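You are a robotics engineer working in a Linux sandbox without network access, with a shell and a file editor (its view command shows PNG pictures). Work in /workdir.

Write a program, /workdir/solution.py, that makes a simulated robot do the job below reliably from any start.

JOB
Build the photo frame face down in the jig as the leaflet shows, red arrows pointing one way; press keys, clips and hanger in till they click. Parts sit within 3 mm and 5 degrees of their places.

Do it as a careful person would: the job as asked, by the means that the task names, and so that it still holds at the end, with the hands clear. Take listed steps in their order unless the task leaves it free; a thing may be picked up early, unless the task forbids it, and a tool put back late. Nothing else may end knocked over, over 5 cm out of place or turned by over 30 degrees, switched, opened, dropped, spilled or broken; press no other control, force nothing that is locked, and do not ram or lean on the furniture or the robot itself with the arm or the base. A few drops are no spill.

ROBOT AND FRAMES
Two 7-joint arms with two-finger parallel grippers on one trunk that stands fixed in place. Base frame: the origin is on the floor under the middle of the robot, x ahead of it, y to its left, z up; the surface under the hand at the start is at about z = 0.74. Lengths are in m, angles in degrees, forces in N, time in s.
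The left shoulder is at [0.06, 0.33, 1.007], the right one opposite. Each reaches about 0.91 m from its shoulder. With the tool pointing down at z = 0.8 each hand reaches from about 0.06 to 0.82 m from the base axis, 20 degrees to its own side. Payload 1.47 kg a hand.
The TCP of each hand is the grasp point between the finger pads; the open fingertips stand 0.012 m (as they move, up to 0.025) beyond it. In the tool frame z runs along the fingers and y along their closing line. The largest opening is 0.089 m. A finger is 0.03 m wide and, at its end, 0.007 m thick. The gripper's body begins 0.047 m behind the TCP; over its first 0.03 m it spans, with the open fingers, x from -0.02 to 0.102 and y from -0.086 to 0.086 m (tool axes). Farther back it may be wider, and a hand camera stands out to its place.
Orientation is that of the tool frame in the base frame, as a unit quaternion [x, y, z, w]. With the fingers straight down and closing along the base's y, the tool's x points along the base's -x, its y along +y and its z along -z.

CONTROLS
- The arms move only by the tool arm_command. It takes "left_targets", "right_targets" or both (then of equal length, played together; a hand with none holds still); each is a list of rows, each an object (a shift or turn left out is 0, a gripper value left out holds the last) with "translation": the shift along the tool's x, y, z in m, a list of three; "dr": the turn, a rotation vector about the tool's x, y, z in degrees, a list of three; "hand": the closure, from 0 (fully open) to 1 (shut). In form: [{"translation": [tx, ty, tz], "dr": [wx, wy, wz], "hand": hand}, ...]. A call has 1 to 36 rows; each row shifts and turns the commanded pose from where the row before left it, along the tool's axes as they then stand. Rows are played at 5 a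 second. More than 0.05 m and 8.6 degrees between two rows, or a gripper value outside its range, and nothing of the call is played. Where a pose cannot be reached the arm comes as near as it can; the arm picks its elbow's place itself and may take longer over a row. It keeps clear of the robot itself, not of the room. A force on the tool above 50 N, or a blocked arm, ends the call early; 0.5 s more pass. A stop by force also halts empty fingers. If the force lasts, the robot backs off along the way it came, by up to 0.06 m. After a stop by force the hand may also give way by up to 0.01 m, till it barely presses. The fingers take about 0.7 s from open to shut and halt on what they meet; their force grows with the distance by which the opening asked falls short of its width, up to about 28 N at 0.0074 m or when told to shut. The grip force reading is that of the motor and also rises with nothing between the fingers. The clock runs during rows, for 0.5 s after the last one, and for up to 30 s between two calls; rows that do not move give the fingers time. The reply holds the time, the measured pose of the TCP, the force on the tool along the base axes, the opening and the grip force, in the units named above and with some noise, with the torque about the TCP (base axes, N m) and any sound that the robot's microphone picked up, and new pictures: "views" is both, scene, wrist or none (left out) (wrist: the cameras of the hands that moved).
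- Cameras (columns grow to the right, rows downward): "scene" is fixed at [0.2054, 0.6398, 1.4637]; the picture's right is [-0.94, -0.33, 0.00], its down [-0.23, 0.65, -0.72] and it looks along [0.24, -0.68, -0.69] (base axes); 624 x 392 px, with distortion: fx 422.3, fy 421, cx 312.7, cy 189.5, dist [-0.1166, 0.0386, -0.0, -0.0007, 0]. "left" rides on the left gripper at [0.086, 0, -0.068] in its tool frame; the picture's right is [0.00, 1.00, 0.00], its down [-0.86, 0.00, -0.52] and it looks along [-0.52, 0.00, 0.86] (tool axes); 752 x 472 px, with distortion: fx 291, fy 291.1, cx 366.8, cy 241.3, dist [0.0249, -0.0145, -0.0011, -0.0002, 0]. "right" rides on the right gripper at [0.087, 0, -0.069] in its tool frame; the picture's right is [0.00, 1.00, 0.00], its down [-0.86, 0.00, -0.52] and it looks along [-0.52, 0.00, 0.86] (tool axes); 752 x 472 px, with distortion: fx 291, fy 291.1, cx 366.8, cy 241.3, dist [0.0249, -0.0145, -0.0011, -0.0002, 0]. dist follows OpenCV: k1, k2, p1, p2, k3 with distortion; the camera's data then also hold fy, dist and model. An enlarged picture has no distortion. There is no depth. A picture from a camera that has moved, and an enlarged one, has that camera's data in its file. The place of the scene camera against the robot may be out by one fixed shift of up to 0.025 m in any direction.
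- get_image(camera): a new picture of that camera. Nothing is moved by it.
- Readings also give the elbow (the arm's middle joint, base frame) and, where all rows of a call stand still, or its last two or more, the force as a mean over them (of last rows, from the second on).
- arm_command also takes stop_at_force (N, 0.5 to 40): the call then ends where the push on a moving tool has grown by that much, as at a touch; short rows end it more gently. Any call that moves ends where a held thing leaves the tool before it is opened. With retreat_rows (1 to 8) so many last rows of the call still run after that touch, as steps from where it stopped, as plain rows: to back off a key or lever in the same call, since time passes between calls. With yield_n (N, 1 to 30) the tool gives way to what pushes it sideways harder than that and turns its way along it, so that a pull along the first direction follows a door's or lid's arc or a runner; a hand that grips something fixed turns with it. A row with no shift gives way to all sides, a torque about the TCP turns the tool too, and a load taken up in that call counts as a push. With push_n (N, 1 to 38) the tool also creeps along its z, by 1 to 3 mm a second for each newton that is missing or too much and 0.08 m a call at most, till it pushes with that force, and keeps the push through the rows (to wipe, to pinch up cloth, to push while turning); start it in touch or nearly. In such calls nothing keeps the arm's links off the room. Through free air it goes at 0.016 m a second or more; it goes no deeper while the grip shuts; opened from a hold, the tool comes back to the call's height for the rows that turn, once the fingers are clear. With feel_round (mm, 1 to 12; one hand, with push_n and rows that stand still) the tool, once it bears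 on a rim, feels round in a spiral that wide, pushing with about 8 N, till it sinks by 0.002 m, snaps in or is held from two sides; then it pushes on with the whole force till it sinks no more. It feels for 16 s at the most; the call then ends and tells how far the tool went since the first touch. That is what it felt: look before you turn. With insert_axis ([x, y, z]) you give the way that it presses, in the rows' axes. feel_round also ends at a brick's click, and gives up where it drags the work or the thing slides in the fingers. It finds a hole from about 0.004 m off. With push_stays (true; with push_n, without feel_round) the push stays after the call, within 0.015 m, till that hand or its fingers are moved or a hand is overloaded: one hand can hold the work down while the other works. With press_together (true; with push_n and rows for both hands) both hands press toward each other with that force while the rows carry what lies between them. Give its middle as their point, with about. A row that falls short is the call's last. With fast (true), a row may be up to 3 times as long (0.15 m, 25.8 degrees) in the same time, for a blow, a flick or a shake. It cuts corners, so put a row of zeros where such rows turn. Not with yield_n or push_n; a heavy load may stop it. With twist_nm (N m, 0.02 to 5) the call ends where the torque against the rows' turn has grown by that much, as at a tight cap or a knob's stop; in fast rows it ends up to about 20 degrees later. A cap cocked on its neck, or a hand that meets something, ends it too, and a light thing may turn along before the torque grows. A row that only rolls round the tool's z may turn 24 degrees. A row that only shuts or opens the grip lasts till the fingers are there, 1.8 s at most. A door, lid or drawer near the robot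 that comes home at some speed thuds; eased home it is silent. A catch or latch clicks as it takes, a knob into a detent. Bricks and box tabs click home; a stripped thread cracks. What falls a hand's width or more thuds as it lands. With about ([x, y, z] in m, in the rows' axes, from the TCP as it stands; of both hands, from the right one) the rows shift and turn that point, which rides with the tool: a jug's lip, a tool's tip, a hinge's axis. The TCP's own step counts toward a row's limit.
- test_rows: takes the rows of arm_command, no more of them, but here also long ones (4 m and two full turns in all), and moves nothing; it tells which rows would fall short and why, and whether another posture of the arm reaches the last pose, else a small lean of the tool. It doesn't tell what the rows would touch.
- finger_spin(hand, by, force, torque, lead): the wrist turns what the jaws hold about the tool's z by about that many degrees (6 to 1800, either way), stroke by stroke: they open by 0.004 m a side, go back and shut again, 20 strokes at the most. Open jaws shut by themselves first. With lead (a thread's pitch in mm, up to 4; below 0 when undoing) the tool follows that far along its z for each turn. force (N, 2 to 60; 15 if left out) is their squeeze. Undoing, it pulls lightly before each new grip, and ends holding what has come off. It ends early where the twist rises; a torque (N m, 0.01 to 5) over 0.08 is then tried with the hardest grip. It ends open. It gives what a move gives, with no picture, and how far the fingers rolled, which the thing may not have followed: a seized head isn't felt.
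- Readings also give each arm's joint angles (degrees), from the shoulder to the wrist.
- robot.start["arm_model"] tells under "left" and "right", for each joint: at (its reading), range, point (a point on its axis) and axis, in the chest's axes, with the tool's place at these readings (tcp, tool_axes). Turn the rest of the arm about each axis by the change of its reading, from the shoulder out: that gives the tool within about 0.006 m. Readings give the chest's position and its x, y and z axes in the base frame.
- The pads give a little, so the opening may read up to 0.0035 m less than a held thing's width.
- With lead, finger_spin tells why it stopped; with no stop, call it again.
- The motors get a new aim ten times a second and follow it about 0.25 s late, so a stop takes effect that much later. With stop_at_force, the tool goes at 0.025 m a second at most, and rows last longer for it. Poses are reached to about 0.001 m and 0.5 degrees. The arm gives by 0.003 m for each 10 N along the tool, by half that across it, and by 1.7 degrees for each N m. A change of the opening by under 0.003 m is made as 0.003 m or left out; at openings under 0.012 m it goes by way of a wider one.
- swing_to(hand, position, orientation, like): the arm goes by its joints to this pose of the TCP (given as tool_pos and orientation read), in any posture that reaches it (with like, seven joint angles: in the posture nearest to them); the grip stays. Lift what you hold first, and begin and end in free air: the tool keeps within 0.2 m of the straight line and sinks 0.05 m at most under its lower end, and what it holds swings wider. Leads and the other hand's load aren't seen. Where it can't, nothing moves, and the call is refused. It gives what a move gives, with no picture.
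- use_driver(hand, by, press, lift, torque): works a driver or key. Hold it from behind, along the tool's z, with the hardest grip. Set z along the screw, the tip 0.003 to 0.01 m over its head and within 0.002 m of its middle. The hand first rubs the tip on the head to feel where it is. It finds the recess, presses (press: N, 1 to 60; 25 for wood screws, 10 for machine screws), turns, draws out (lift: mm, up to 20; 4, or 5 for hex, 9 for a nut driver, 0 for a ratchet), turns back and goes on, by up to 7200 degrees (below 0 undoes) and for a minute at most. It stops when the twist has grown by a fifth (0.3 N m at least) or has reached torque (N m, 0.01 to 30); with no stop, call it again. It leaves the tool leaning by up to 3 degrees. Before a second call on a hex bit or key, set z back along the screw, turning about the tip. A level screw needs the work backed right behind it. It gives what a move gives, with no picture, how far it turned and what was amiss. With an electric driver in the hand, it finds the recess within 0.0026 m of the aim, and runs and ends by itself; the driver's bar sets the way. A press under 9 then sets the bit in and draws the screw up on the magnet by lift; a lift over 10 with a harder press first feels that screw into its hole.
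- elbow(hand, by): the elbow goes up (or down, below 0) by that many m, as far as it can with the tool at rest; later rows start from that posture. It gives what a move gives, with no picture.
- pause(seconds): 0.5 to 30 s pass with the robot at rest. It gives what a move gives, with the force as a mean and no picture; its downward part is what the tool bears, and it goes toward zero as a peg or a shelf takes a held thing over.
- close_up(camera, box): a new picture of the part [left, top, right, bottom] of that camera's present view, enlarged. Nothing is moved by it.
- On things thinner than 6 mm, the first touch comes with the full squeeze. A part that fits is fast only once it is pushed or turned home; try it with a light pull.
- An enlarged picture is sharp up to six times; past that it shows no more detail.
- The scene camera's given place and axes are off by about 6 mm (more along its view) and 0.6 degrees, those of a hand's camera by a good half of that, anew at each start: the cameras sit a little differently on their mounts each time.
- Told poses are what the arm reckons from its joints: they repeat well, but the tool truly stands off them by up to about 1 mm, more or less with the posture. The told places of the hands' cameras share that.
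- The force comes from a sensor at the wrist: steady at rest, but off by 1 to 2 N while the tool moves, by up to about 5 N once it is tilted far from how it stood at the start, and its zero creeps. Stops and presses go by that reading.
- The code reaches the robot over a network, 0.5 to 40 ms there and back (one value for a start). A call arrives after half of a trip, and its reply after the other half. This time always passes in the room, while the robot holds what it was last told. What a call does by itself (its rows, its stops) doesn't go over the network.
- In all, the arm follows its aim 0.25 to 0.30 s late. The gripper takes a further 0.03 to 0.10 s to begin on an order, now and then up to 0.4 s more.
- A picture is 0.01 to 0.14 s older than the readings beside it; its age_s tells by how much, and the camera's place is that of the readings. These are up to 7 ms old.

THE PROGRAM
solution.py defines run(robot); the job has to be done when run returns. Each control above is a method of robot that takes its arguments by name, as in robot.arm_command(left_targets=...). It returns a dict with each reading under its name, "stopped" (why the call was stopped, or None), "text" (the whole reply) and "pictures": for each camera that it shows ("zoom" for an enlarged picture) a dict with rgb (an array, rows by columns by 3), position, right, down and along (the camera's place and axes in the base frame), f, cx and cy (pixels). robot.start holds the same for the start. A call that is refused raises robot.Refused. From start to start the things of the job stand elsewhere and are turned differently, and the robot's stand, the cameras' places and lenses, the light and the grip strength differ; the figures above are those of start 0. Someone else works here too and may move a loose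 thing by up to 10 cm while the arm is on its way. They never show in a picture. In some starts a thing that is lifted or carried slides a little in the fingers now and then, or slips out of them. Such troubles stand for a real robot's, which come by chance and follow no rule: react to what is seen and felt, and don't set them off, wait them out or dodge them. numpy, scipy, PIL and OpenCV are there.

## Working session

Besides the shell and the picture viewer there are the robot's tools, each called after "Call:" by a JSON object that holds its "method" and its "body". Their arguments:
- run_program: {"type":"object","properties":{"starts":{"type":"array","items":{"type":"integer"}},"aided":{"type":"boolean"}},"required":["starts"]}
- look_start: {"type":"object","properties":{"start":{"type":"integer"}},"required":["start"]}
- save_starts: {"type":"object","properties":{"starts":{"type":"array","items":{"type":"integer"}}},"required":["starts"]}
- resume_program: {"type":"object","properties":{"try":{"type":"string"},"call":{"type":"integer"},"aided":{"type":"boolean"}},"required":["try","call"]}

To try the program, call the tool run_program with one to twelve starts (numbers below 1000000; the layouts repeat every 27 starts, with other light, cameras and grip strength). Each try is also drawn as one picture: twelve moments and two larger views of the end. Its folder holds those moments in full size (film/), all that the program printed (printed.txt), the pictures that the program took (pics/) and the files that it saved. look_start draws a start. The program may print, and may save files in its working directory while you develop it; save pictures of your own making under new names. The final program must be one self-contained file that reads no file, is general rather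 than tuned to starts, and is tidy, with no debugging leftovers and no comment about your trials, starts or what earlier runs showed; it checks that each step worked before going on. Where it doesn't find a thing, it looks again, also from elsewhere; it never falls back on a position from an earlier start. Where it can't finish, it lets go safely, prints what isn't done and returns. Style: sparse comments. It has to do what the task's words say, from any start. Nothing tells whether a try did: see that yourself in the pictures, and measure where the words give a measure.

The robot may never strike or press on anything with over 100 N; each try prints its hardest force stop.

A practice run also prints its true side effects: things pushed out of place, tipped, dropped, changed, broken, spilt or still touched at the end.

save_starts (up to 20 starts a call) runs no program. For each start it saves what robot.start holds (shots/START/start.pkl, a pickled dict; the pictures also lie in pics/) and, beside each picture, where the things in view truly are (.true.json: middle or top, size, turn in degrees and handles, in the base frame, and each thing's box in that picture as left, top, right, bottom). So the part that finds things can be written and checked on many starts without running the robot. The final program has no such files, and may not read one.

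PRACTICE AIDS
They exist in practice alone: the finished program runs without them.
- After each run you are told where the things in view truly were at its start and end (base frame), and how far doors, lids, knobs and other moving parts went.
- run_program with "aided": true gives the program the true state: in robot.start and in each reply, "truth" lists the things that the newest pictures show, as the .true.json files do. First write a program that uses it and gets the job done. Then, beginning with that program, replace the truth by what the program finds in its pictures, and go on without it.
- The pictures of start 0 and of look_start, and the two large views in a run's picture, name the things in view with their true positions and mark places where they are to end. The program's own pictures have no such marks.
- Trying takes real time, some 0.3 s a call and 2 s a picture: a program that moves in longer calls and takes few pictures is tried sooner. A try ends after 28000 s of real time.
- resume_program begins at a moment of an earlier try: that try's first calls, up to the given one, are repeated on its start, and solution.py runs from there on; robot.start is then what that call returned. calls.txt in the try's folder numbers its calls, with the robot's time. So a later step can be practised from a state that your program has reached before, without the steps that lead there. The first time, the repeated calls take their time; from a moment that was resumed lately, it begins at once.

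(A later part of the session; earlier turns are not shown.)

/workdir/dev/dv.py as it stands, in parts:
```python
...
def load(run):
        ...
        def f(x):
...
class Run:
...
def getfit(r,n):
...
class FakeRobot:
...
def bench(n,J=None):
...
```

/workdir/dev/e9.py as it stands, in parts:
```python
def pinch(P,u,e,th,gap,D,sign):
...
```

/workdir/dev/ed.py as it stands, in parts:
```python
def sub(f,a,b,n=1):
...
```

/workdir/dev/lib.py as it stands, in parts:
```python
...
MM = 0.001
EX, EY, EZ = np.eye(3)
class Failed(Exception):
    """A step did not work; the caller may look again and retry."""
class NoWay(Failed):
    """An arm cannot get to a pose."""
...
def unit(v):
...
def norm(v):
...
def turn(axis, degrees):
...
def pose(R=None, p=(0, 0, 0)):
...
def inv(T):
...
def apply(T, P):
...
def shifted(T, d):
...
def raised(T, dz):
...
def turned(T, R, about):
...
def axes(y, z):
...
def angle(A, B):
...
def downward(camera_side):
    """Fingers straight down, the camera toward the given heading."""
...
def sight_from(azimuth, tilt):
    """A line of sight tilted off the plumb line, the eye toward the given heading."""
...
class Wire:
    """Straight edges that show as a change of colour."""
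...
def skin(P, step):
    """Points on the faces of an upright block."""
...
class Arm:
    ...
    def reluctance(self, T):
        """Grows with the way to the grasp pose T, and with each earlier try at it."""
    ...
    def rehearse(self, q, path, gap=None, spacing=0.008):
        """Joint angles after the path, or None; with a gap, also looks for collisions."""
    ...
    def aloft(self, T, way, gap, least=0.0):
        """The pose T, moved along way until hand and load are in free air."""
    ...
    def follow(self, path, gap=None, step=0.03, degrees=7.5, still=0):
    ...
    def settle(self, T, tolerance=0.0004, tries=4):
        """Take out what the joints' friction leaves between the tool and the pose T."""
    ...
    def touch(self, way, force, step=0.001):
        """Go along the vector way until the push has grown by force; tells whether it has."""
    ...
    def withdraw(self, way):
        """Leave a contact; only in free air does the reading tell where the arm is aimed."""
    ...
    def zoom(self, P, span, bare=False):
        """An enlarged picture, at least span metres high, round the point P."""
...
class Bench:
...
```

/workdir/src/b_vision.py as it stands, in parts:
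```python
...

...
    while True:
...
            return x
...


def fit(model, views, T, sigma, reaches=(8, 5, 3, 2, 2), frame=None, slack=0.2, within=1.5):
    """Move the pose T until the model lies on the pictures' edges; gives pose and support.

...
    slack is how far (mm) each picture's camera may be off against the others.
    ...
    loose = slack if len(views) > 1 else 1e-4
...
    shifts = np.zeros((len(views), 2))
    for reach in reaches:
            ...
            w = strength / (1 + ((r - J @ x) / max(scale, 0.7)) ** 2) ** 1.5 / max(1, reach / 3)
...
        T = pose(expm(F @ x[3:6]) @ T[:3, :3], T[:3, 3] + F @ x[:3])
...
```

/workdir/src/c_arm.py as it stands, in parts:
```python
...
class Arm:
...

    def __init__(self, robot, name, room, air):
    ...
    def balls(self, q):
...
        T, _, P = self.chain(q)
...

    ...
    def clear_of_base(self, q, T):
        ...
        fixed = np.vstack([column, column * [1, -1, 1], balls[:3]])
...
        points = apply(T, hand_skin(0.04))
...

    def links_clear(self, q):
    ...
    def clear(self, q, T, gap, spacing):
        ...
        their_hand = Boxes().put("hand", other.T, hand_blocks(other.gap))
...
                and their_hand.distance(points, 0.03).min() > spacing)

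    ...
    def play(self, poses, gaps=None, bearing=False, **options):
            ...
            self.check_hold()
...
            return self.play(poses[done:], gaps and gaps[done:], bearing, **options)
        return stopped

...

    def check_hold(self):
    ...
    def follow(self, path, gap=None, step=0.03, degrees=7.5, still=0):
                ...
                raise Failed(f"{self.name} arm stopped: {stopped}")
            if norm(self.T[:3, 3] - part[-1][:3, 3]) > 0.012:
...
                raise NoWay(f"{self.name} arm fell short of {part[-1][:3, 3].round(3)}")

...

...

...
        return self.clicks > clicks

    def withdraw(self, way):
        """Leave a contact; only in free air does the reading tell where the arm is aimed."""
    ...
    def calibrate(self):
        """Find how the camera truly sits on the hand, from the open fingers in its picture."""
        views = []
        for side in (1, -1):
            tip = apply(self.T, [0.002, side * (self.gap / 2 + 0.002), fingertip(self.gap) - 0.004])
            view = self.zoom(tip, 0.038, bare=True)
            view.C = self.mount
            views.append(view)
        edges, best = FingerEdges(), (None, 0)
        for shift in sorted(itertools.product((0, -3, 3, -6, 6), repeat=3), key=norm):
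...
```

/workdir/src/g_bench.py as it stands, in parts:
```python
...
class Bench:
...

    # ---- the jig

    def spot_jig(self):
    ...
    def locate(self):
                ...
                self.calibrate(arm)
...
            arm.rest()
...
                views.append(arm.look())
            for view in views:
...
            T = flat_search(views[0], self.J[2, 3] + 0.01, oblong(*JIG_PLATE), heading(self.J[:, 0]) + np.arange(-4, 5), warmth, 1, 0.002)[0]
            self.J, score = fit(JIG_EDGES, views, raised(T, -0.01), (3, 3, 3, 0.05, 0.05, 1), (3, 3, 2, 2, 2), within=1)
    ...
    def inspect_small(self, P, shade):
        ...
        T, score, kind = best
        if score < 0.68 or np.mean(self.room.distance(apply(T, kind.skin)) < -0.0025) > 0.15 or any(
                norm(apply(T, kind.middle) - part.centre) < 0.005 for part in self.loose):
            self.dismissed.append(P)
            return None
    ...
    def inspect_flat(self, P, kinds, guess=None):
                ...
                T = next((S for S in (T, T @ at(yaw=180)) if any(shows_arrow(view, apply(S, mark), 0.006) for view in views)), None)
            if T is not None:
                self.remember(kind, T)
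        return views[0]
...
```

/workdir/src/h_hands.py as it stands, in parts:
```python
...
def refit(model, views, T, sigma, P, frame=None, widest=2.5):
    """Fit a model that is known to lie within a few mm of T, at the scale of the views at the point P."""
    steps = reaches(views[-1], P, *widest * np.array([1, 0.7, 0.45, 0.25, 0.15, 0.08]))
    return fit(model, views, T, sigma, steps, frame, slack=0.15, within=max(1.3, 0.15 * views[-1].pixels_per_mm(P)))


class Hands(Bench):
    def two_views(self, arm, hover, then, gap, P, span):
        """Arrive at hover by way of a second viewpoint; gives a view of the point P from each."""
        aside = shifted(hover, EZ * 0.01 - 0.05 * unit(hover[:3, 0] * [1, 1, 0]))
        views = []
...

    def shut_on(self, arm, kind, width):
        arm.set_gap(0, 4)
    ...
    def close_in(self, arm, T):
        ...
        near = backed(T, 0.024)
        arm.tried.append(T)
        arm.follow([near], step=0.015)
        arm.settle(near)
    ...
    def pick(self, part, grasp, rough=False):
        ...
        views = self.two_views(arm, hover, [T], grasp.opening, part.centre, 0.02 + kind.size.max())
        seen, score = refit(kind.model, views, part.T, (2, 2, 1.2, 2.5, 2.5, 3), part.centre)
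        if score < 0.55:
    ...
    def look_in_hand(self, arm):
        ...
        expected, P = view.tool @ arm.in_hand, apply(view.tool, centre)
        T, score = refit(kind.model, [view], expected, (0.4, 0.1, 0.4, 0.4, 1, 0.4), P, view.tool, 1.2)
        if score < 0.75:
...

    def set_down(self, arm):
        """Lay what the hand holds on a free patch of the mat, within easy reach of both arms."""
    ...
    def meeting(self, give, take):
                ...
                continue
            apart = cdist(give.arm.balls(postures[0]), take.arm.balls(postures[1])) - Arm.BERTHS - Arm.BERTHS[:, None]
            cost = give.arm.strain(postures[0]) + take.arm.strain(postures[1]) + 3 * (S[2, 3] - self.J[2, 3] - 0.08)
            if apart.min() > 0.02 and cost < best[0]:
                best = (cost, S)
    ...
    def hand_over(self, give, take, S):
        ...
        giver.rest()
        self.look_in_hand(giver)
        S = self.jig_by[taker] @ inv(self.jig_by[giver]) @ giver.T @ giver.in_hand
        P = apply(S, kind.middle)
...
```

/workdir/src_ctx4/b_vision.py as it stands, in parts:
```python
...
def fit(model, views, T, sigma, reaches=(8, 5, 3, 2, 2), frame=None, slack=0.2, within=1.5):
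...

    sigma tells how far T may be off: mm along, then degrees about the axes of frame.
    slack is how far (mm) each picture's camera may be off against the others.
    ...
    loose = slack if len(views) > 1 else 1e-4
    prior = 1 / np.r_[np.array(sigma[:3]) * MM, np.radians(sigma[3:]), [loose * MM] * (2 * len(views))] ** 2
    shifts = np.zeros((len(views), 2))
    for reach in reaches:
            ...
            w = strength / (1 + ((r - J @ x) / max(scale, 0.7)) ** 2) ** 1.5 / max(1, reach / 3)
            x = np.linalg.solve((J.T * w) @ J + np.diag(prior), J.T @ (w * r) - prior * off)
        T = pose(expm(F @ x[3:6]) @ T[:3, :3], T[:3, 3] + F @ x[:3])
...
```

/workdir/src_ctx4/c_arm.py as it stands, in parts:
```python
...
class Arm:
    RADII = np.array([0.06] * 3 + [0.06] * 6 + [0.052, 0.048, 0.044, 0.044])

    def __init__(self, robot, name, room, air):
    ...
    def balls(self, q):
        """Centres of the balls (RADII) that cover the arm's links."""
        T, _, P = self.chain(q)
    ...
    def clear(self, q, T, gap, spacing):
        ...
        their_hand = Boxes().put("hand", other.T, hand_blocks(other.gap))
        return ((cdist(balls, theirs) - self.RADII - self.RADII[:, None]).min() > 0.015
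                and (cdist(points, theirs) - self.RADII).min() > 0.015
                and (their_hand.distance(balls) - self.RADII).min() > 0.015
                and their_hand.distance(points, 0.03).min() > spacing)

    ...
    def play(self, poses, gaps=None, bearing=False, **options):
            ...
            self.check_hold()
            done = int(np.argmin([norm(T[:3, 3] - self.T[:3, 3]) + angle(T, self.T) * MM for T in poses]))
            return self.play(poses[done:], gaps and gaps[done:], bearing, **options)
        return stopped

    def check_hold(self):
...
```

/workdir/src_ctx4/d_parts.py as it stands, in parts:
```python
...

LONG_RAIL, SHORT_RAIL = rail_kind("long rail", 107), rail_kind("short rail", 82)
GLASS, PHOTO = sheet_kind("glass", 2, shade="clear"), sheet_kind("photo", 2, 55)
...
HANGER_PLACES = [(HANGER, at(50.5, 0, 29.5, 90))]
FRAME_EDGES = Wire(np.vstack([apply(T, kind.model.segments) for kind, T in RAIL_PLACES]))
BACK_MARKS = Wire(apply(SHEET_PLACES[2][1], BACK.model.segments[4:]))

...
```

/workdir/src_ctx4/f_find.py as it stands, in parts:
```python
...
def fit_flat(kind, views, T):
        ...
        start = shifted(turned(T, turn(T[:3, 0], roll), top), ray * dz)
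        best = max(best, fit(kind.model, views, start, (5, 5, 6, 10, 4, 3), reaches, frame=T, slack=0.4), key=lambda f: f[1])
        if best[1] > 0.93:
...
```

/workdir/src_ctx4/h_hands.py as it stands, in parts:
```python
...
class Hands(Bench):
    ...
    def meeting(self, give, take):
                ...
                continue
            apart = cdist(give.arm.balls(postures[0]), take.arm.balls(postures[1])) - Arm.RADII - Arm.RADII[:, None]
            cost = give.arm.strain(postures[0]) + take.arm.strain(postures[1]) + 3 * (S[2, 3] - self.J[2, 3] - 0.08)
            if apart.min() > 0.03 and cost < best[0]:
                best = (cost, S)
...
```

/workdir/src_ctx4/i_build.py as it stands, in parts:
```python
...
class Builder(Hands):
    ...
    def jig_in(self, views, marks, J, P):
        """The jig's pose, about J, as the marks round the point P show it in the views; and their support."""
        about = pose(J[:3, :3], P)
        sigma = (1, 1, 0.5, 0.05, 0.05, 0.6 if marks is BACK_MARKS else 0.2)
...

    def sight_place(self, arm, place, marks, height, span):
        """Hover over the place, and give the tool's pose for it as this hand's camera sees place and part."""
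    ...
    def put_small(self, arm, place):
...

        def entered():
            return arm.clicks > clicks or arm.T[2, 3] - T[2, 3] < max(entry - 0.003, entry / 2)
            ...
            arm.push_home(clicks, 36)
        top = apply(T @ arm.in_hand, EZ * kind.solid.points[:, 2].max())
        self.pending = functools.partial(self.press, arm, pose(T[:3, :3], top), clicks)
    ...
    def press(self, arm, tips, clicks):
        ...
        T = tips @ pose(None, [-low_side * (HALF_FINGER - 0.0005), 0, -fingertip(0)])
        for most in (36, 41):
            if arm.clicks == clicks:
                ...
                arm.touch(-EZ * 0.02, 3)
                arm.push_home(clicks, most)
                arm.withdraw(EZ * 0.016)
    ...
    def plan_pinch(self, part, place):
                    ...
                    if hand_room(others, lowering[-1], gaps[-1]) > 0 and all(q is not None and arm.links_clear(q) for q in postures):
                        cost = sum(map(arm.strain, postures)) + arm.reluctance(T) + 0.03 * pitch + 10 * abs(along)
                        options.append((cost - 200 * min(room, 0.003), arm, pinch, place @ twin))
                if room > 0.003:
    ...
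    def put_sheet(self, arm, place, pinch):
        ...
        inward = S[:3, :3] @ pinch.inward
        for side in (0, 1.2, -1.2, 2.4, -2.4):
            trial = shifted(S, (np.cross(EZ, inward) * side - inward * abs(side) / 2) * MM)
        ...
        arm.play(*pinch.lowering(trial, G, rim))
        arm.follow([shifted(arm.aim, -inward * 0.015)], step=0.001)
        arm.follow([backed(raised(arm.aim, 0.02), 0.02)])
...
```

```bash
cd /workdir && cat > /tmp/e.py <<'EOF'
import sys; sys.path.insert(0,'dev')
from ed import sub
# bounded fit
sub('src/b_vision.py','''def fit(model, views, T, sigma,''','''def solve_within(A, b, low, high):
    """Solve the normal equations, holding at its bound each unknown that would pass it."""
    x, free = np.zeros(len(b)), np.ones(len(b), bool)
    while True:
        x[free] = np.linalg.solve(A[free][:, free], b[free] - A[free][:, ~free] @ x[~free])
        within = np.clip(x, low, high)
        worst = np.argmax(np.abs(x - within) / (high - low))
        if x[worst] == within[worst]:
            return x
        x[worst], free[worst] = within[worst], False


def fit(model, views, T, sigma,''')
sub('src/b_vision.py','''    sigma tells how far T may be off: mm along, then degrees about the axes of frame.''','''    sigma tells how far T may be off (twice that at most): mm along, then degrees about the axes of frame.''')
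sub('src/b_vision.py','''    prior = 1 / np.r_[np.array(sigma[:3]) * MM, np.radians(sigma[3:]), [loose * MM] * (2 * len(views))] ** 2
''','''    sigma = np.r_[np.array(sigma[:3]) * MM, np.radians(sigma[3:]), [loose * MM] * (2 * len(views))]
    prior, limit = sigma ** -2, np.r_[2 * sigma[:6], 8 * sigma[6:]]
''')
sub('src/b_vision.py','''x = np.linalg.solve((J.T * w) @ J + np.diag(prior), J.T @ (w * r) - prior * off)''','''x = solve_within((J.T * w) @ J + np.diag(prior), J.T @ (w * r) - prior * off, -limit - off, limit - off)''')
# push
a=open('src/c_arm.py').read()
i=a.index('    def push_home');j=a.index('    def withdraw')
a=a[:i]+'''    def push(self, force, rows, way=-EZ, **options):
        self.play([self.aim] * rows, bearing=force > 1, push_n=force, insert_axis=(unit(way) @ self.aim[:3, :3]).tolist(), **options)

    def push_home(self, clicks):
        """From a touch, push down harder and harder till more clicks than those are heard; then ease off."""
        # Under load the arm gives away from its shoulder; the slanted aim makes up for that.
        way = 0.34 * unit((self.shoulder - self.T[:3, 3]) * [1, 1, 0]) - EZ
        for force in (13, 22, 30, 38):
            if self.clicks == clicks:
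                self.push(force, 6, way)
        self.push(1, 10, way)
        return self.clicks > clicks

'''+a[j:]
open('src/c_arm.py','w').write(a)
# keep-out between the arms
sub('src/c_arm.py','''    RADII = np.array([0.06] * 3 + [0.06] * 6 + [0.052, 0.048, 0.044, 0.044])
''','''    RADII = np.array([0.06] * 9 + [0.052, 0.048, 0.044, 0.044])
    BERTHS = np.array([0.115] * 3 + [0.1, 0.085] + [0.07] * 4 + [0.075, 0.07, 0.055, 0.05])
''')
sub('src/c_arm.py','''        """Centres of the balls (RADII) that cover the arm's links."""''','''        """Centres of the balls (RADII) that cover the arm's links; the arms give each other wider BERTHS."""''')
sub('src/c_arm.py','''        points = apply(T, hand_skin(0.04))
        return cdist(points, fixed).min() > 0.085 and cdist(balls[9:], fixed).min() > 0.125
''','''        upper_arm = self.other.shoulder + np.outer([0, 0.09, 0.18, 0.27], EZ)
        points = apply(T, hand_skin(0.04))
        return (cdist(points, fixed).min() > 0.085 and cdist(balls[9:], fixed).min() > 0.125
                and cdist(points, upper_arm).min() > 0.15 and cdist(balls, upper_arm).min() > 0.22)
''')
sub('src/c_arm.py','''        return ((cdist(balls, theirs) - self.RADII - self.RADII[:, None]).min() > 0.015
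                and (cdist(points, theirs) - self.RADII).min() > 0.015
                and (their_hand.distance(balls) - self.RADII).min() > 0.015
''','''        return ((cdist(balls, theirs) - self.BERTHS - self.BERTHS[:, None]).min() > 0.012
                and (cdist(points, theirs) - self.BERTHS).min() > 0.012
                and (their_hand.distance(balls, 0.2) - self.BERTHS).min() > 0.012
''')
sub('src/h_hands.py','''- Arm.RADII - Arm.RADII[:, None]''','''- Arm.BERTHS - Arm.BERTHS[:, None]''')
sub('src/h_hands.py','''apart.min() > 0.03 and''','''apart.min() > 0.02 and''')
sub('src/c_arm.py','''            done = int(np.argmin([norm(T[:3, 3] - self.T[:3, 3]) + angle(T, self.T) * MM for T in poses]))
            return self.play(poses[done:], gaps and gaps[done:], bearing, **options)
        return stopped
''','''            done = self.nearest(poses)
            return self.play(poses[done:], gaps and gaps[done:], bearing, **options)
        return stopped

    def nearest(self, poses):
        return int(np.argmin([norm(T[:3, 3] - self.T[:3, 3]) + angle(T, self.T) * MM for T in poses]))
''')
sub('src/c_arm.py','''            if norm(self.T[:3, 3] - part[-1][:3, 3]) > 0.012:
''','''            if norm(self.T[:3, 3] - part[-1][:3, 3]) > 0.012:
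                self.play(subdivide([self.aim] + poses[self.nearest(poses)::-1][:12], step, degrees)[:36])
''')
# locate
sub('src/g_bench.py','''            views = []
            for x, tilt, azimuth in ((0.05, 12, 180), (-0.01, 35, 180 - arm.side * 50)):
                arm.travel(arm.eye_pose(apply(self.J, EX * x), sight_from(azimuth, tilt), 0.3, azimuth + 180, 10), gap=OPEN)
                arm.rest()
                views.append(arm.look())
                views[-1].blockers.drop("fixtures")
''','''            arm.travel(arm.eye_pose(apply(self.J, EX * 0.05), sight_from(180, 12), 0.3, 0, 10), gap=OPEN)
            arm.rest()
            views = [arm.look()]
            if any(arm.vantage(self.J[:3, 3], sight_from(arm.side * azimuth, tilt), 0.3)
                   for tilt in (35, 25) for azimuth in (130, 100, 70)):
                views.append(arm.look())
            for view in views:
                view.blockers.drop("fixtures")
''')
EOF
python3 /tmp/e.py; python3 dev/build.py tap; python3 dev/lint.py; grep -n "fit[0-9]* marks" runs/017_start54/log.txt | cut -c1-150
```

```text
unused run
unused run
no attr set() | lines 2220 longest 144
23: fit1 marks [v16] 0.92 [2.57 0.24 0.47] [ 0.01 -0.06  0.2 ] 
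53: fit5 marks [v25 v26] 0.96 [-0.04 -0.67  0.51] [-0.01  0.01  0.11] 
67: fit8 marks [v30 v31] 0.96 [ 1.38 -1.28  0.51] [ 0.01  0.01 -0.02] 
83: fit11 marks [v35 v36] 0.96 [ 0.98 -1.54  1.2 ] [-0.02 -0.05  0.16] 
103: fit13 marks [v38 v39] 0.97 [ 0.6  -1.12  0.42] [-0.01 -0.    0.14] 
129: fit19 marks [v58 v59] 0.72 [ 1.05 -0.62 -0.06] [-0.01  0.01  0.57] 
146: fit22 marks [v63 v64] 0.62 [-0.02  0.37  0.68] [-0.02  0.01 -0.32] 
163: fit25 marks [v68 v69] 0.85 [ 0.11  0.19 -1.35] [ 0.02 -0.02  0.2 ] 
180: fit28 marks [v73 v74] 0.88 [ 0.14  0.37 -0.36] [0.02 0.05 0.32] 
226: fit35 marks [v87 v88] 0.98 [ 0.45 -1.34 -0.23] [ 0.02 -0.01  0.22] 
247: fit40 marks [v91 v92] 0.99 [ 0.2   0.44 -0.37] [0.06 0.01 0.15] 
284: fit44 marks [v113 v114] 0.73 [ 0.42 -1.4   3.79] [ 0.02 -0.    0.14] 
338: fit70 marks [v130 v131] 1.00 [ 0.29 -1.32 -0.21] [ 0.02  0.01 -0.04] 
368: fit93 marks [v138 v139] 0.97 [-0.17 -0.07 -0.07] [-0.02  0.02  0.23] 
479: fit116 marks [v150 v151] 1.00 [ 0.29 -0.94  0.2 ] [-0.03  0.   -0.12] 
553: fit139 marks [v158 v159] 1.00 [ 0.1  -0.38 -1.11] [0.04 0.01 0.04] 
597: fit142 marks [v163 v164] 0.82 [-0.1  -0.45  0.55] [-0.    0.01  0.37] 
648: fit144 marks [v166 v167] 0.97 [-0.58 -0.04  0.73] [ 0.05 -0.01  0.21] 
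```

```bash
cd /workdir && cat > dev/t2.py <<'EOF'
from dv import *
import time
for name in ('017_start54','017_start61','017_start75'):
    r=Run(name);getfit(r,0)
    for n,F in enumerate(r.F):
        if isinstance(F[0],str): continue
        m,vs,T,S,sc=getfit(r,n);P=T[:3,3]
        if len(m.segments)==len(JIG_EDGES.segments): continue
        L=norm(m.segments[:,0]-m.segments[:,1]);holes=m.segments[L<.0012]
        m2=Wire(np.vstack([m.segments,holes,holes]))
        sig=(1.5,1.5,.7,.05,.05,.3)
        t=time.time()
        a=refit(m2,vs,T,sig,P)
        res=[refit(m2,vs,shifted(T,np.r_[d,0]*MM),(.8,.8,.7,.05,.05,.3),P,widest=1.2) for d in np.vstack([[0,0],arc(1.6,span=(0,300),count=6)])]
        b=max(res,key=lambda f:f[1])
        print(name[-2:],n,len(vs),f'old {sc:.2f}',(S-T)[:3,3]*1000,f'bounded {a[1]:.2f}',(a[0]-T)[:3,3]*1000,f'multi {b[1]:.2f}',(b[0]-T)[:3,3]*1000,f'{time.time()-t:.1f}')
EOF
python3 dev/t2.py
```

```text
54 19 2 old 0.72 [ 1.05 -0.62 -0.06] bounded 0.72 [ 1.06 -0.64 -0.07] multi 0.73 [ 1.18 -0.62  0.13] 0.3
54 22 2 old 0.62 [-0.02  0.37  0.68] bounded 0.61 [0.   0.35 0.75] multi 0.68 [-1.06  1.25 -1.4 ] 0.3
54 25 2 old 0.85 [ 0.11  0.19 -1.35] bounded 0.85 [ 0.12  0.18 -1.37] multi 0.85 [ 0.18  0.05 -1.1 ] 0.3
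54 28 2 old 0.88 [ 0.14  0.37 -0.36] bounded 0.88 [ 0.15  0.38 -0.4 ] multi 0.92 [ 0.77  0.82 -1.4 ] 0.3
54 35 2 old 0.98 [ 0.45 -1.34 -0.23] bounded 0.98 [ 0.45 -1.34 -0.24] multi 0.98 [ 0.4  -0.21 -0.86] 0.3
54 40 2 old 0.99 [ 0.2   0.44 -0.37] bounded 0.99 [ 0.21  0.45 -0.38] multi 0.99 [ 0.23  0.21 -0.5 ] 0.4
54 44 2 old 0.73 [ 0.42 -1.4   3.79] bounded 1.00 [ 0.46  0.66 -1.4 ] multi 1.00 [ 0.46  0.65 -1.4 ] 0.2
54 70 2 old 1.00 [ 0.29 -1.32 -0.21] bounded 1.00 [ 0.29 -1.33 -0.21] multi 1.00 [ 0.29 -1.31 -0.21] 0.2
54 93 2 old 0.97 [-0.17 -0.07 -0.07] bounded 0.96 [-0.16  0.07 -0.04] multi 0.96 [-0.18  0.06 -0.03] 0.2
54 116 2 old 1.00 [ 0.29 -0.94  0.2 ] bounded 1.00 [ 0.29 -0.94  0.21] multi 1.00 [ 0.28 -0.92  0.21] 0.3
54 139 2 old 1.00 [ 0.1  -0.38 -1.11] bounded 0.99 [ 0.11 -0.37 -1.13] multi 0.99 [ 0.1  -0.4  -1.13] 0.3
54 142 2 old 0.82 [-0.1  -0.45  0.55] bounded 0.77 [ 0.02 -0.45  0.26] multi 0.77 [ 0.06 -0.47  0.29] 0.1
61 18 1 old 0.78 [ 1.26 -0.49  0.08] bounded 0.79 [ 1.33 -0.44 -0.03] multi 0.79 [ 1.58 -0.21 -0.4 ] 0.2
61 21 1 old 0.96 [ 0.38  0.49 -0.38] bounded 0.96 [ 0.33  0.53 -0.31] multi 0.96 [ 0.32  0.54 -0.3 ] 0.3
61 24 2 old 0.92 [ 0.38 -0.11 -0.42] bounded 0.92 [ 0.38 -0.11 -0.45] multi 0.93 [ 0.3  -0.04 -0.45] 0.4
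75 21 2 old 0.86 [1.76 1.32 0.62] bounded 0.86 [1.8  1.36 0.71] multi 0.91 [ 1.2   0.87 -0.48] 0.3
75 24 2 old 0.74 [ 0.83  0.95 -0.2 ] bounded 0.74 [ 0.83  0.96 -0.2 ] multi 0.75 [ 0.8   0.97 -0.2 ] 0.3
75 27 2 old 0.76 [ 1.62 -0.48  0.39] bounded 0.74 [ 1.71 -0.56  0.61] multi 0.82 [ 1.32 -0.05 -0.38] 0.3
75 30 2 old 0.67 [ 0.81  0.19 -0.43] bounded 0.71 [ 0.65  0.33 -0.01] multi 0.71 [0.55 0.41 0.12] 0.4
75 36 2 old 0.96 [-0.99  0.46  0.22] bounded 0.96 [-1.01  0.47  0.25] multi 0.96 [-1.02  0.5   0.27] 0.4
```

```bash
cd /workdir && cat > /tmp/e.py <<'EOF'
import sys; sys.path.insert(0,'dev')
from ed import sub
def cut(f,a,b,new):
    s=open(f).read();i=s.index(a);j=s.index(b,i);open(f,'w').write(s[:i]+new+s[j:])
sub('src/d_parts.py','''FRAME_EDGES = Wire(np.vstack([apply(T, kind.model.segments) for kind, T in RAIL_PLACES]))
BACK_MARKS = Wire(apply(SHEET_PLACES[2][1], BACK.model.segments[4:]))''','''FRAME_EDGES = landmarks(np.vstack([apply(T, kind.model.segments) for kind, T in RAIL_PLACES]))
BACK_MARKS = landmarks(apply(SHEET_PLACES[2][1], BACK.model.segments[4:]))''')
sub('src/d_parts.py','''LONG_RAIL, SHORT_RAIL =''','''def landmarks(segments):
    """Holes count threefold, as no other edge can be taken for theirs."""
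    holes = segments[norm(segments[:, 0] - segments[:, 1]) < 0.0012]
    return Wire(np.vstack([segments, holes, holes]))


LONG_RAIL, SHORT_RAIL =''')
cut('src/i_build.py','''        about = pose(J[:3, :3], P)''','''    def sight_place''','''        about, model = pose(J[:3, :3], P), Wire(marks.segments - apply(inv(J), P))
        sigma = (1, 1, 0.9, 0.05, 0.05, 0.8 if marks is BACK_MARKS else 0.3)
        fits = [refit(model, views, shifted(about, [x, y, 0]), sigma, P, widest=1.4)
                for x, y in [(0, 0), *arc(0.0016, span=(0, 300), count=6)]]
        seen, score = max(fits, key=lambda f: f[1] - 10 * norm(f[0][:3, 3] - P))
        return seen @ inv(about) @ J, score

''')
sub('src/h_hands.py','''    steps = reaches(views[-1], P, *widest * np.array([1, 0.7, 0.45, 0.25, 0.15, 0.08]))
''','''    steps = reaches(views[-1], P, *widest * np.array([1, 0.7, 0.45, 0.25, 0.15, 0.08]))
    if len(views) == 1 and frame is None:
        sigma = (*sigma[:2], 0.05, *sigma[3:])
''')
cut('src/h_hands.py','''        aside = shifted(hover''','''    def shut_on''','''        views = []
        arm.tried.append(then[0])
        for way in np.array([-EX, EY, -EY]) @ hover[:3, :3].T:
            if way[2] > -0.6 and not views:
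                try:
                    arm.travel(shifted(hover, 0.05 * np.r_[way[:2], max(way[2], 0.2)]), [hover] + then, gap)
                except NoWay:
                    continue
                arm.rest()
                views.append(arm.zoom(P, span))
        arm.travel(hover, then, gap)
        arm.rest()
        return views + [arm.zoom(P, span)]

''')
sub('src/h_hands.py','''        arm.tried.append(T)
        arm.follow([near]''','''        arm.follow([near]''')
sub('src/h_hands.py','(2, 2, 1.2, 2.5, 2.5, 3)','(2, 2, 1.2, 1, 1, 1.5)')
cut('src/h_hands.py','''        T, score = refit(kind.model, [view], expected, (0.4''','''    def set_down''','''        if kind in RAILS:
            frame, sigma, widest = view.tool, (2, 0.1, 1.5, 0.4, 3, 0.4), 2.5
            starts = [turned(expected, turn(frame[:3, 1], pitch), P) for pitch in (0, -5, 5, -10, 10)]
        else:
            frame, sigma, widest = axes(view.tool[:3, 1], P - view.eye), (0.6, 0.1, 0.1, 0.4, 1.5, 0.4), 1.2
            starts = [shifted(expected, frame[:, 0] * d * MM) for d in (0, -2, 2, -4, 4)]
        T, score = expected, 0
        for start in starts:
            slid, rival = refit(kind.model, [view], start, sigma, P, frame, widest)
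            if rival > score + 0.12:
                T, score = slid, rival
            if score > 0.75:
                break
        if score < 0.35 or (kind in SMALL and norm(apply(T, kind.middle) - P) > 0.0018):
            raise Failed(f"the {kind.name} has slid in the fingers")
        arm.in_hand = inv(view.tool) @ T

''')
sub('src/h_hands.py','''        self.look_in_hand(giver)
''','''        giver.check_hold()
''')
cut('src/i_build.py','''        def entered():''','''        top = apply(T @ arm.in_hand''','''        def proud():
            return 0 if arm.clicks > clicks else arm.T[2, 3] - T[2, 3]
        if max(entry - 0.003, entry / 2) < proud() < entry + 0.0025:
            arm.push(9, 2, feel_round=3.5)
            arm.push(1, 6)
        if proud() > max(entry - 0.003, 0.0026):
            arm.withdraw(EZ * 0.012)
            self.rise(arm)
            return False
        if kind is not KEY and not arm.push_home(clicks):
            arm.push(12, 2, feel_round=3.5)
            arm.push_home(clicks)
''')
sub('src/i_build.py','''        for most in (36, 41):''','''        for _ in range(2):''')
sub('src/i_build.py','arm.push_home(clicks, most)','arm.push_home(clicks)')
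EOF
python3 /tmp/e.py; cat >> dev/ed.py <<'EOF'
def cut(f,a,b,new):
    f='/workdir/'+f;s=open(f).read();i=s.index(a);j=s.index(b,i);open(f,'w').write(s[:i]+new+s[j:])
EOF
python3 dev/build.py tap; python3 dev/lint.py; python3 dev/lg.py 017_start54 | awk '/plan_pinch/{f=1} /inspect_small|Part|pick/{if(f&&c>40)exit} f{print;c++}' | head -90
```

```text
unused run
unused run
no attr set() | lines 2239 longest 144
> plan_pinch #465 <glass [85. -216. 25.] up [-0.01 0. 1. ] err [0.7 0.4 -1.1] tilt 0/0 yaw 90/0.0> T[0. 0. 22.]
< plan_pinch [right <pinch [-0. -1. -0.] 56 -1 [0. 51. 0.]> T[0. 0. 22.]] 1.6s
> take_sheet #465 right <glass [85. -216. 25.] up [-0.01 0. 1. ] err [0.7 0.4 -1.1] tilt 0/0 yaw 90/0.0> <pinch [-0. -1. -0.] 56 -1 [0. 51. 0.]>
 fit30 glass [v82 v83] 0.99 [-0.11 0.04 0.62] [0.29 -0.24 -0.2 ] err [0.6 0.5 -0.5] tilt 0/0 yaw 90/0.0
> put_sheet #479 right T[0. 0. 22.]
 # 492 r [1.5] [545.6 -66.7 866.4] [0.3, -0.1, 0.7] 0.0021 STOP23
> seat_sheet #496 glass T[0. 0. 22.]
  # 499 r [2] [544. -150.3 799.2] [0.0, 0.0, 0.9] 0.0598 STOP16
 < feel_down 0.7785 0.1s
  # 503 r [2] [546.2 -80.3 793.3] [0.4, -0.1, 0.7] 0.0598 STOP22
 < feel_down 0.7726 0.0s
> plan_pinch #504 <photo [-45. -216. 27.] up [-0. -0. 1.] err [-0.1 0. 0.2] tilt 0/0 yaw 90/0.0> T[0. 0. 24.]
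< plan_pinch [left <pinch [-0. -1. -0.] 40 -1 [0. 51. 0.]> T[0. 0. 24.]] 1.3s
> take_sheet #504 left <photo [-45. -216. 27.] up [-0. -0. 1.] err [-0.1 0. 0.2] tilt 0/0 yaw 90/0.0> <pinch [-0. -1. -0.] 40 -1 [0. 51. 0.]>
 fit31 photo [v85 v86] 0.99 [0.63 0.12 0.92] [0.03 -0.38 -0.35] err [0.6 0.1 1.2] tilt 0/0 yaw 90/0.0
> put_sheet #521 left T[0. 0. 24.]
 fit32 photo [v87 v88] 0.99 [-1.09 -1.64 0.76] [-0.81 -0.05 0.24] err [-0.3 0.8 -0.1] tilt 39/40 yaw 0/-90.0
 # 536 l [1.5] [547.5 -44.5 848.1] [-0.8, -2.0, -0.8] 0.0021 STOP24
> seat_sheet #540 photo T[0. 0. 24.]
  # 546 r [2] [545.4 -151. 799.3] [0.4, -0.1, 0.9] 0.0598 STOP16
 < feel_down 0.7786 0.1s
  # 550 r [2] [545.5 -80.9 795.3] [-0.2, -0.4, 0.8] 0.0598 STOP20
 < feel_down 0.7746 0.0s
> plan_pinch #551 <back [25. -371. 27.] up [-0. -0. 1.] err [-0.1 0.4 -0.8] tilt 0/0 yaw -0/-90.0> T[0. 0. 26.]
< plan_pinch [right <pinch [1. 0. 0.] 40 1 [-76. 0. 0.]> T[0. 0. 26.]] 0.9s
> take_sheet #551 right <back [25. -371. 27.] up [-0. -0. 1.] err [-0.1 0.4 -0.8] tilt 0/0 yaw -0/-90.0> <pinch [1. 0. 0.] 40 1 [-76. 0. 0.]>
 fit36 back [v89 v90] 0.99 [0.43 -0.3 -0.37] [0.1 -0.01 -0.11] err [0.4 0.1 -1.2] tilt 0/0 yaw -0/-90.0
> put_sheet #567 right T[0. 0. 26.]
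 fit37 back [v91 v92] 0.97 [-1.01 8.56 -1.09] [-0.47 0.12 4.84] err [-0.4 0.8 0.3] tilt 40/41 yaw 6/-87.0
 # 581 r [1.5] [494.6 -81.6 882.1] [-0.1, 0.3, 0.5] 0.0035 STOP21
> seat_sheet #585 back T[0. 0. 26.]
  # 590 r [2] [545.7 -150.2 799.5] [-0.1, -0.4, 0.9] 0.0595 STOP16
 < feel_down 0.7788 0.2s
  # 594 r [2] [545. -80.9 798.8] [0.1, -0.7, 0.7] 0.0595 STOP15
 < feel_down 0.7781 0.0s
 < inspect_small <clip [-60. -377. 5.] up [-0.96 -0.09 -0.27] err [0.5 0.4 -0.4] tilt 106/106 yaw 35/-148.0> 1.8s
 < inspect_small <hanger [119. -332. 6.] up [-0. 0.07 1. ] err [1.1 0.2 0.2] tilt 4/0 yaw 42/42.0> 2.3s
 < inspect_small <clip [-210. -316. -4.] up [0.96 -0.08 -0.27] err [1. -0.2 -0.8] tilt 106/106 yaw 9/-170.0> 1.9s
 < inspect_small <clip [-118. -400. 5.] up [-0.96 -0.09 -0.28] err [0.9 -0.4 -0.7] tilt 106/106 yaw -10/168.0> 1.8s
> pick #649 <clip [-210. 108. -4.] up [0.96 -0.09 -0.27] err [1.1 -0.4 -0.7] tilt 106/106 yaw -47/136.0> <G right w3.4 0.61 z[-0.96 0. 0.27] in[18.12 0. 21.52]>
 fit41 clip [v108 v109] 0.93 [-1.01 1.22 -0.04] [1.78 0.88 -0.25] err [0.1 0.8 -0.8] tilt 108/106 yaw -49/136.0
 shut 0.0032 [0.1 -0.3 -0.2]
> hand_over #665 <G right w3.4 0.61 z[-0.96 0. 0.27] in[18.12 0. 21.52]> <G left w4.9 1.92 z[0. 0. -1.] in[8. 0. 27.41]> T[497. -83. 848.]
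 fit42 clip [v110] 0.93 [0.61 -0.03 -0.89] [-0.76 0.96 0.17] err [0.8 0.3 -0.4] tilt 52/51 yaw -91/87.0
 fit43 clip [v111 v112] 0.86 [-0.1 1.39 0.58] [0.73 -1.42 -0.94] err [0.7 0.1 -0.2] tilt 51/51 yaw -94/87.0
 shut 0.0049 [-1. -1.2 -0.9]
> put_small #688 left T[0. -61. 30.]
 fit44 marks [v113 v114] 0.73 [0.42 -1.4 3.79] [0.02 -0. 0.14]
 fit45 clip [v115] 0.86 [0.42 0.02 0.44] [-0.04 0.13 -0.02] err [0.4 0.9 -1.4] tilt 0/1 yaw -0/180.0
 # 702 l [3] [546.7 -137.3 812.1] [-0.8, 0.1, 0.2] 0.0049 STOP16
 push False [-4.1, 2.9, 37.8] [-0.4 2.5 -1.9] [-0.7 0.3 -0.3]
 # 724 l [3] [546.4 -144.7 814.9] [-0.6, 0.1, -0.2] 0.0 STOP17
 push True [-2.9, 2.4, 20.4] [0.2 -0.3 -1.5] [-1. 0.2 2.3]Traceback (most recent call last):
  File "/workdir/dev/lg.py", line 11, in <module>
    print(re.sub(r'(?<=\S) +',' ',l.rstrip()).replace('[ ','[')[:210])
    ~~~~~^^^^^^^^^^^^^^^^^^^^^^^^^^^^^^^^^^^^^^^^^^^^^^^^^^^^^^^^^^^^^
BrokenPipeError: [Errno 32] Broken pipe
```

```bash
cd /workdir && grep -n "rail.*tilt 2[0-9]/" runs/017_*/log.txt | cut -c1-220 | head -5; f=$(grep -l "rail.*tilt 2[0-9]/" runs/017_*/log.txt | head -1); grep -n "inspect_flat\|!!!" $f | head -30 | cut -c1-150
```

```text
runs/017_start75/log.txt:44:> direct_grasp #111 <long rail [-19. 447.   3.] up [-0.    0.46  0.89] err [ 0.6  0.5 -0.8] tilt 27/28 yaw -180/-180.0> T[ 0. 64. 10.] 0.003
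runs/017_start75/log.txt:46:> pick #111 <long rail [-19. 447.   3.] up [-0.    0.46  0.89] err [ 0.6  0.5 -0.8] tilt 27/28 yaw -180/-180.0> <G left w30.0 1.69 z[ 0.  0. -1.] in[-0.    3.   38.67]>
runs/017_start75/log.txt:47: fit5 long rail [v24 v25] 1.00 [-0.43 -0.8   0.52] [ 0.01  0.23 -0.18] err [ 0.2 -0.3 -0.3] tilt 27/28 yaw 180/-180.0
runs/017_start75/log.txt:72:> direct_grasp #178 <short rail [  9. 314.   6.] up [-0.    0.39  0.92] err [ 0.3  4.5 -4.6] tilt 23/0 yaw -0/0.0> T[-89.   0.  10.] 0.003
runs/017_start75/log.txt:74:> pick #178 <short rail [  9. 314.   6.] up [-0.    0.39  0.92] err [ 0.3  4.5 -4.6] tilt 23/0 yaw -0/0.0> <G left w30.0 1.74 z[ 0.  0. -1.] in[-0.   -3.   38.67]>
12: > inspect_flat #37 [  9. 237.  11.] [long rail short rail]
13: < inspect_flat v10 2.2s
14: > inspect_flat #49 [-23. 448.  13.] [long rail short rail]
15: < inspect_flat v14 2.8s
77:!!! Looking again: the fingers met something on their way.
79: > inspect_flat #193 [ 10. 316.  10.] [long rail short rail]
81: < inspect_flat v37 2.7s
193:> inspect_flat #456 [  85. -215.   26.] [glass] T[ 579. -246.  773.]
194:< inspect_flat v79 0.2s
196:> inspect_flat #462 [ -45. -215.   26.] [photo] T[ 449. -246.  773.]
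197:< inspect_flat v81 0.2s
199:> inspect_flat #468 [  25. -370.   27.] [back] T[ 519. -401.  773.]
200:< inspect_flat v83 0.2s
242:!!! Looking again: left arm fell short of [ 0.35 -0.25  0.82].
243:> inspect_flat #573 [ -45. -215.   26.] [photo] T[ 450. -247.  773.]
245:< inspect_flat v90 0.8s
254:!!! Looking again: left arm fell short of [ 0.35 -0.25  0.82].
255:> inspect_flat #590 [ -45. -215.   26.] [photo] T[ 450. -247.  773.]
257:< inspect_flat v92 0.8s
266:!!! Looking again: left arm fell short of [ 0.35 -0.25  0.82].
267:> inspect_flat #607 [ -45. -215.   26.] [photo] T[ 450. -247.  773.]
269:< inspect_flat v94 0.8s
278:!!! Looking again: left arm fell short of [ 0.35 -0.25  0.82].
279:> inspect_flat #624 [ -45. -215.   26.] [photo] T[ 450. -247.  773.]
281:< inspect_flat v96 0.7s
290:!!! Looking again: left arm fell short of [ 0.35 -0.25  0.82].
291:> inspect_flat #641 [ -45. -215.   26.] [photo] T[ 450. -247.  773.]
293:< inspect_flat v98 0.9s
302:!!! Looking again: left arm fell short of [ 0.35 -0.25  0.82].
303:> inspect_flat #658 [ -45. -215.   26.] [photo] T[ 450. -247.  773.]
```

```bash
cd /workdir && cat > /tmp/e.py <<'EOF'
import sys; sys.path.insert(0,'dev')
from ed import sub,cut
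sub('src/g_bench.py','''    # ---- the jig
''','''    def plausible(self, kind, T):
        """Could a part lie at T without being in something already known?"""
        sunk = self.room.distance(apply(T, kind.skin[::len(kind.skin) // 300])) < -0.0025
        return sunk.mean() < (0.15 if kind in SMALL else 0.05) and all(
            norm(apply(T, kind.middle) - part.centre) > 0.005 for part in self.loose)

    # ---- the jig
''')
cut('src/g_bench.py','''        if score < 0.68 or np.mean''','''            self.dismissed.append''','''        if score < 0.68 or not self.plausible(kind, T):
''')
sub('src/g_bench.py','''            if T is not None:
                self.remember(kind, T)''','''            if T is not None and self.plausible(kind, T):
                self.remember(kind, T)''')
sub('src/f_find.py','(5, 5, 6, 10, 4, 3)','(5, 5, 6, 10, 8, 3)')
cut('src/i_build.py','''        for side in (0, 1.2, -1.2''','''        arm.follow([shifted(arm.aim, -inward''','''        T = pinch.propped(S, pinch.pitch) @ G
        arm.follow([raised(T, 0.012)], step=0.012)
        arm.settle(raised(T, 0.012))
        arm.touch(-EZ * 0.014, 1.5, 0.0006)
        arm.check_hold()
        arm.held, self.pending = None, functools.partial(self.seat_sheet, kind, place)
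        arm.play(*pinch.lowering(raised(S, max(arm.T[2, 3] - T[2, 3], 0)), G, rim))
''')
sub('src/i_build.py','''                        cost = sum(map(arm.strain, postures)) + arm.reluctance(T) + 0.03 * pitch + 10 * abs(along)
''','''                        averted = max(0, arm.side * (twin[:3, :3] @ inward)[1])
                        cost = sum(map(arm.strain, postures)) + arm.reluctance(T) + 0.03 * pitch + 10 * abs(along) + 0.6 * averted
''')
EOF
python3 /tmp/e.py
cat > dev/e12.py <<'EOF'
_ws=Builder.watch_sheet
def watch_sheet(self,arm):
    J=_ws(self,arm)
    seed=int(abs(arm.lens['f'])*1000)
    if seed%200<100: return J
    rg=np.random.default_rng(seed+Tap.n);d=turn(EZ,rg.uniform(0,360))[:,0]*.003;log('INJECT',d*1000);return shifted(J,d)
Builder.watch_sheet=watch_sheet
EOF
python3 dev/build.py tap e12; python3 dev/lint.py
cat > dev/t2.py <<'EOF'
from dv import *
import json,time
for n in range(27):
    t=json.load(open(glob.glob(f'/workdir/shots/{n}/pics/*scene.true.json')[0]))
    if n==0: print(type(t), [x['name'] for x in (t if isinstance(t,list) else t['things'])])
    break
EOF
python3 dev/t2.py; cat dev/truth.py | head -20
```

```text
unused run
unused run
no attr set() | lines 2238 longest 144
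<class 'dict'> ['short frame rail', 'long frame rail', 'short frame rail', 'long frame rail', 'small glass pane', 'mounted photo', 'photo back', 'bow tie key', 'back clip', 'bow tie key', 'back clip', 'bow tie key', 'back clip', 'bow tie key', 'back clip', 'toothed brass hanger']
import json,glob
def truth(i):
    d={}
    for f in glob.glob(f'/workdir/shots/{i}/pics/*.true.json'):
        for t in json.load(open(f))['things']:
            d[(t['name'],tuple(t['centre']))]=t
    return [d[k] for k in sorted(d)]
if __name__=='__main__':
    ab={'back clip':'C','bow tie key':'K','long frame rail':'L','short frame rail':'S','mounted photo':'P','photo back':'B','small glass pane':'G','toothed brass hanger':'H'}
    for i in range(27):
        print(i,' '.join('%s(%d,%d,%d|%d,%d)'%(ab.get(t['name'],t['name']),*[round(1000*c) for c in t['centre']],t['yaw'],t['tilt']) for t in truth(i)))
```

```bash
cd /workdir && cat >> dev/dv.py <<'EOF'
def jig_of(n):
    from truth import truth
    g=[t for t in truth(n) if t['name']=='small glass pane'][0]['centre'];return pose(None,[g[0]-.085,g[1]+.215,.7485])
def kinematic():
    def follow(s,path,gap=None,**k):
        q=s.rehearse(s.q,[s.aim]+list(path))
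        if q is None: raise NoWay('sim short')
        s.q=q;s.T=s.aim=path[-1]
        if gap is not None: s.gap=gap
    Arm.follow=lambda s,path,gap=None,step=0,**k:follow(s,path,gap)
    Arm.rest=lambda s,*a:None
    def swing_to(r,hand,position,like,orientation):
        return {hand+'_tool_pos':position,hand+'_orientation':orientation,hand+'_joint angles':like,hand+'_wrist_force':[0,0,0],hand+'_wrist_torque':[0,0,0],hand+'_finger_gap':r.arms[hand].gap,'stopped':None}
    FakeRobot.swing_to=swing_to
def kbench(n):
    kinematic();b=bench(n,jig_of(n));b.arms[0].robot.arms={a.name:a for a in b.arms};return b
EOF
cat > dev/t2.py <<'EOF'
from dv import *
import time
for n in range(int(sys.argv[1]),27,2):
    b=kbench(n);out=[]
    for arm in b.arms[::-1]:
        try:
            b.use(arm)
            arm.travel(pose(downward(-arm.side * 60), apply(b.J, [-0.03, 0, 0.075])), gap=OPEN)
            arm.travel(arm.eye_pose(apply(b.J, EX * 0.05), sight_from(180, 12), 0.3, 0, 10), gap=OPEN)
            out.append(any(arm.vantage(b.J[:3, 3], sight_from(arm.side * az, tilt), 0.3) for tilt in (35, 25) for az in (130, 100, 70)))
        except Failed as e: out.append(str(e))
    for it in STEPS[:2]: b.home.update(it)
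    parts=[b.remember(k,b.J@RESTS[k]) for k in SHEETS];b.use(b.arms[0])
    for part,(k,place) in zip(parts,SHEET_PLACES):
        try:
            arm,p,pl=b.plan_pinch(part,place);s=f'{arm.name[0]}{p.inward[:2].astype(int)}>{(pl[:3,:3]@p.inward)[:2].round().astype(int)}p{p.pitch}'
            b.use(arm);T=part.T@p.open;arm.travel(arm.aloft(T,-T[:3,2],p.opening,.05),[T,raised(T,p.length)],p.opening);arm.follow([T],.002)
            arm.held,arm.in_hand=k,inv(p.shut);arm.follow([arm.aloft(arm.aim,EZ,.002)])
            S=b.J@pl;arm.travel(arm.aloft(p.propped(S,p.pitch)@p.shut,EZ,arm.gap),p.lowering(S,p.shut,b.J[2,3]+RIM)[0][::23])
            Arm.zoom=lambda *a:1
            E=arm.T@arm.in_hand;s+=f' w{len(b.close_views(E[:3,3]-EZ*.03,.27,.32,2,arm.other,E[:3,2]))}';b.park(arm.other)
        except Failed as e: s+=' '+str(e)
        arm.held=None;b.forget(part);out.append(s)
    print(n,b.J[:2,3]*1000,*out,sep=' | ',flush=True)
EOF
(timeout 550 python3 dev/t2.py 0 > /tmp/a.txt 2>&1 & timeout 550 python3 dev/t2.py 1 > /tmp/b.txt 2>&1; wait); sort -n /tmp/a.txt /tmp/b.txt
```

```text
0 | [545. -82.] | True | True | r[ 0 -1]>[0 1]p56 w2 | r[1 0]>[1 0]p56 w2 | r[1 0]>[1 0]p40 w2
1 | [495. -32.] | True | True | r[1 0]>[1 0]p56 w2 | r[0 1]>[0 1]p48 w2 | r[0 1]>[0 1]p40 w2
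2 | [445. -82.] | True | True | r[1 0]>[-1  0]p56 w2 | r[0 1]>[0 1]p48 w2 | r[0 1]>[0 1]p40 w2
3 | [595. -32.] | True | True | r[ 0 -1]>[0 1]p56 w2 | l[ 0 -1]>[ 0 -1]p40 w2 | r[1 0]>[1 0]p40 w2
4 | [645.  18.] | True | True | r[ 0 -1]>[0 1]p56 w2 | l[ 0 -1]>[ 0 -1]p40 w2 | r[1 0]>[1 0]p40 w2
5 | [595.  68.] | True | True | r[ 0 -1]>[0 1]p56 w2 | l[ 0 -1]>[ 0 -1]p40 w2 | r[1 0]>[1 0]p40 w2
6 | [ 445. -132.] | True | True | r[-1  0]>[-1  0]p56 w2 | r[0 1]>[0 1]p48 w2 | r[0 1]>[0 1]p40 w2
7 | [645.  18.] | True | True | r[ 0 -1]>[0 1]p56 w2 | l[ 0 -1]>[ 0 -1]p40 w2 | r[1 0]>[1 0]p40 w2
8 | [ 445. -132.] | True | True | r[-1  0]>[-1  0]p56 w2 | r[0 1]>[0 1]p48 w2 | r[0 1]>[0 1]p40 w2
9 | [595. -82.] | True | True | r[ 0 -1]>[0 1]p56 w2 | l[ 0 -1]>[ 0 -1]p40 left arm cannot reach [ 0.45 -0.3   0.82] | r[1 0]>[1 0]p40 right arm finds no way to [ 0.54 -0.08  0.91]
10 | [495. -82.] | True | True | r[ 0 -1]>[0 1]p56 right arm cannot reach [ 0.5  -0.3   0.83] | r[0 1]>[0 1]p48 w2 | r[1 0]>[1 0]p40 w2
11 | [495. -32.] | True | True | r[1 0]>[1 0]p56 w2 | r[0 1]>[0 1]p48 w2 | r[0 1]>[0 1]p40 w2
12 | [495. -32.] | True | True | r[1 0]>[1 0]p56 w2 | r[0 1]>[0 1]p48 w2 | r[0 1]>[0 1]p40 w2
13 | [645.  18.] | True | True | r[ 0 -1]>[0 1]p56 w2 | l[ 0 -1]>[ 0 -1]p40 w2 | r[1 0]>[1 0]p40 w2
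14 | [545. -32.] | True | True | r[ 0 -1]>[0 1]p56 w2 | l[ 0 -1]>[ 0 -1]p40 left arm cannot reach [ 0.4  -0.25  0.82] | r[0 1]>[0 1]p40 w2
15 | [445. -32.] | True | True | r[ 0 -1]>[0 1]p56 w2 | r[0 1]>[0 1]p48 w2 | r[0 1]>[0 1]p40 w2
16 | [595. -32.] | True | True | r[ 0 -1]>[0 1]p56 w2 | l[ 0 -1]>[ 0 -1]p40 w2 | r[1 0]>[1 0]p40 right arm finds no way to [ 0.54 -0.03  0.91]
17 | [445. -32.] | True | True | r[ 0 -1]>[0 1]p56 w2 | r[0 1]>[0 1]p48 w2 | r[0 1]>[0 1]p40 w2
18 | [495. -32.] | True | True | r[1 0]>[1 0]p56 w2 | r[0 1]>[0 1]p48 w2 | r[0 1]>[0 1]p40 w2
19 | [645.  18.] | True | True | r[ 0 -1]>[0 1]p56 w2 | l[ 0 -1]>[ 0 -1]p40 w2 | r[1 0]>[1 0]p40 w2
20 | [395. -32.] | True | True | r[ 0 -1]>[0 1]p56 w2 | r[0 1]>[0 1]p48 w2 | r[0 1]>[0 1]p40 w2
21 | [495. -32.] | True | True | r[1 0]>[1 0]p56 w2 | r[0 1]>[0 1]p48 w2 | r[0 1]>[0 1]p40 w2
22 | [645.  18.] | True | True | r[ 0 -1]>[0 1]p56 w2 | l[ 0 -1]>[ 0 -1]p40 w2 | r[1 0]>[1 0]p40 w2
23 | [445. -82.] | True | True | r[1 0]>[-1  0]p56 w2 | r[0 1]>[0 1]p48 w2 | r[0 1]>[0 1]p40 w2
24 | [ 445. -132.] | True | True | r[-1  0]>[-1  0]p56 w2 | r[0 1]>[0 1]p48 w2 | r[0 1]>[0 1]p40 w2
25 | [545. -82.] | True | True | r[ 0 -1]>[0 1]p56 w2 | r[1 0]>[1 0]p56 w2 | r[1 0]>[1 0]p40 w2
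26 | [545. -82.] | True | True | r[ 0 -1]>[0 1]p56 w2 | r[1 0]>[1 0]p56 w2 | r[1 0]>[1 0]p40 w2
```

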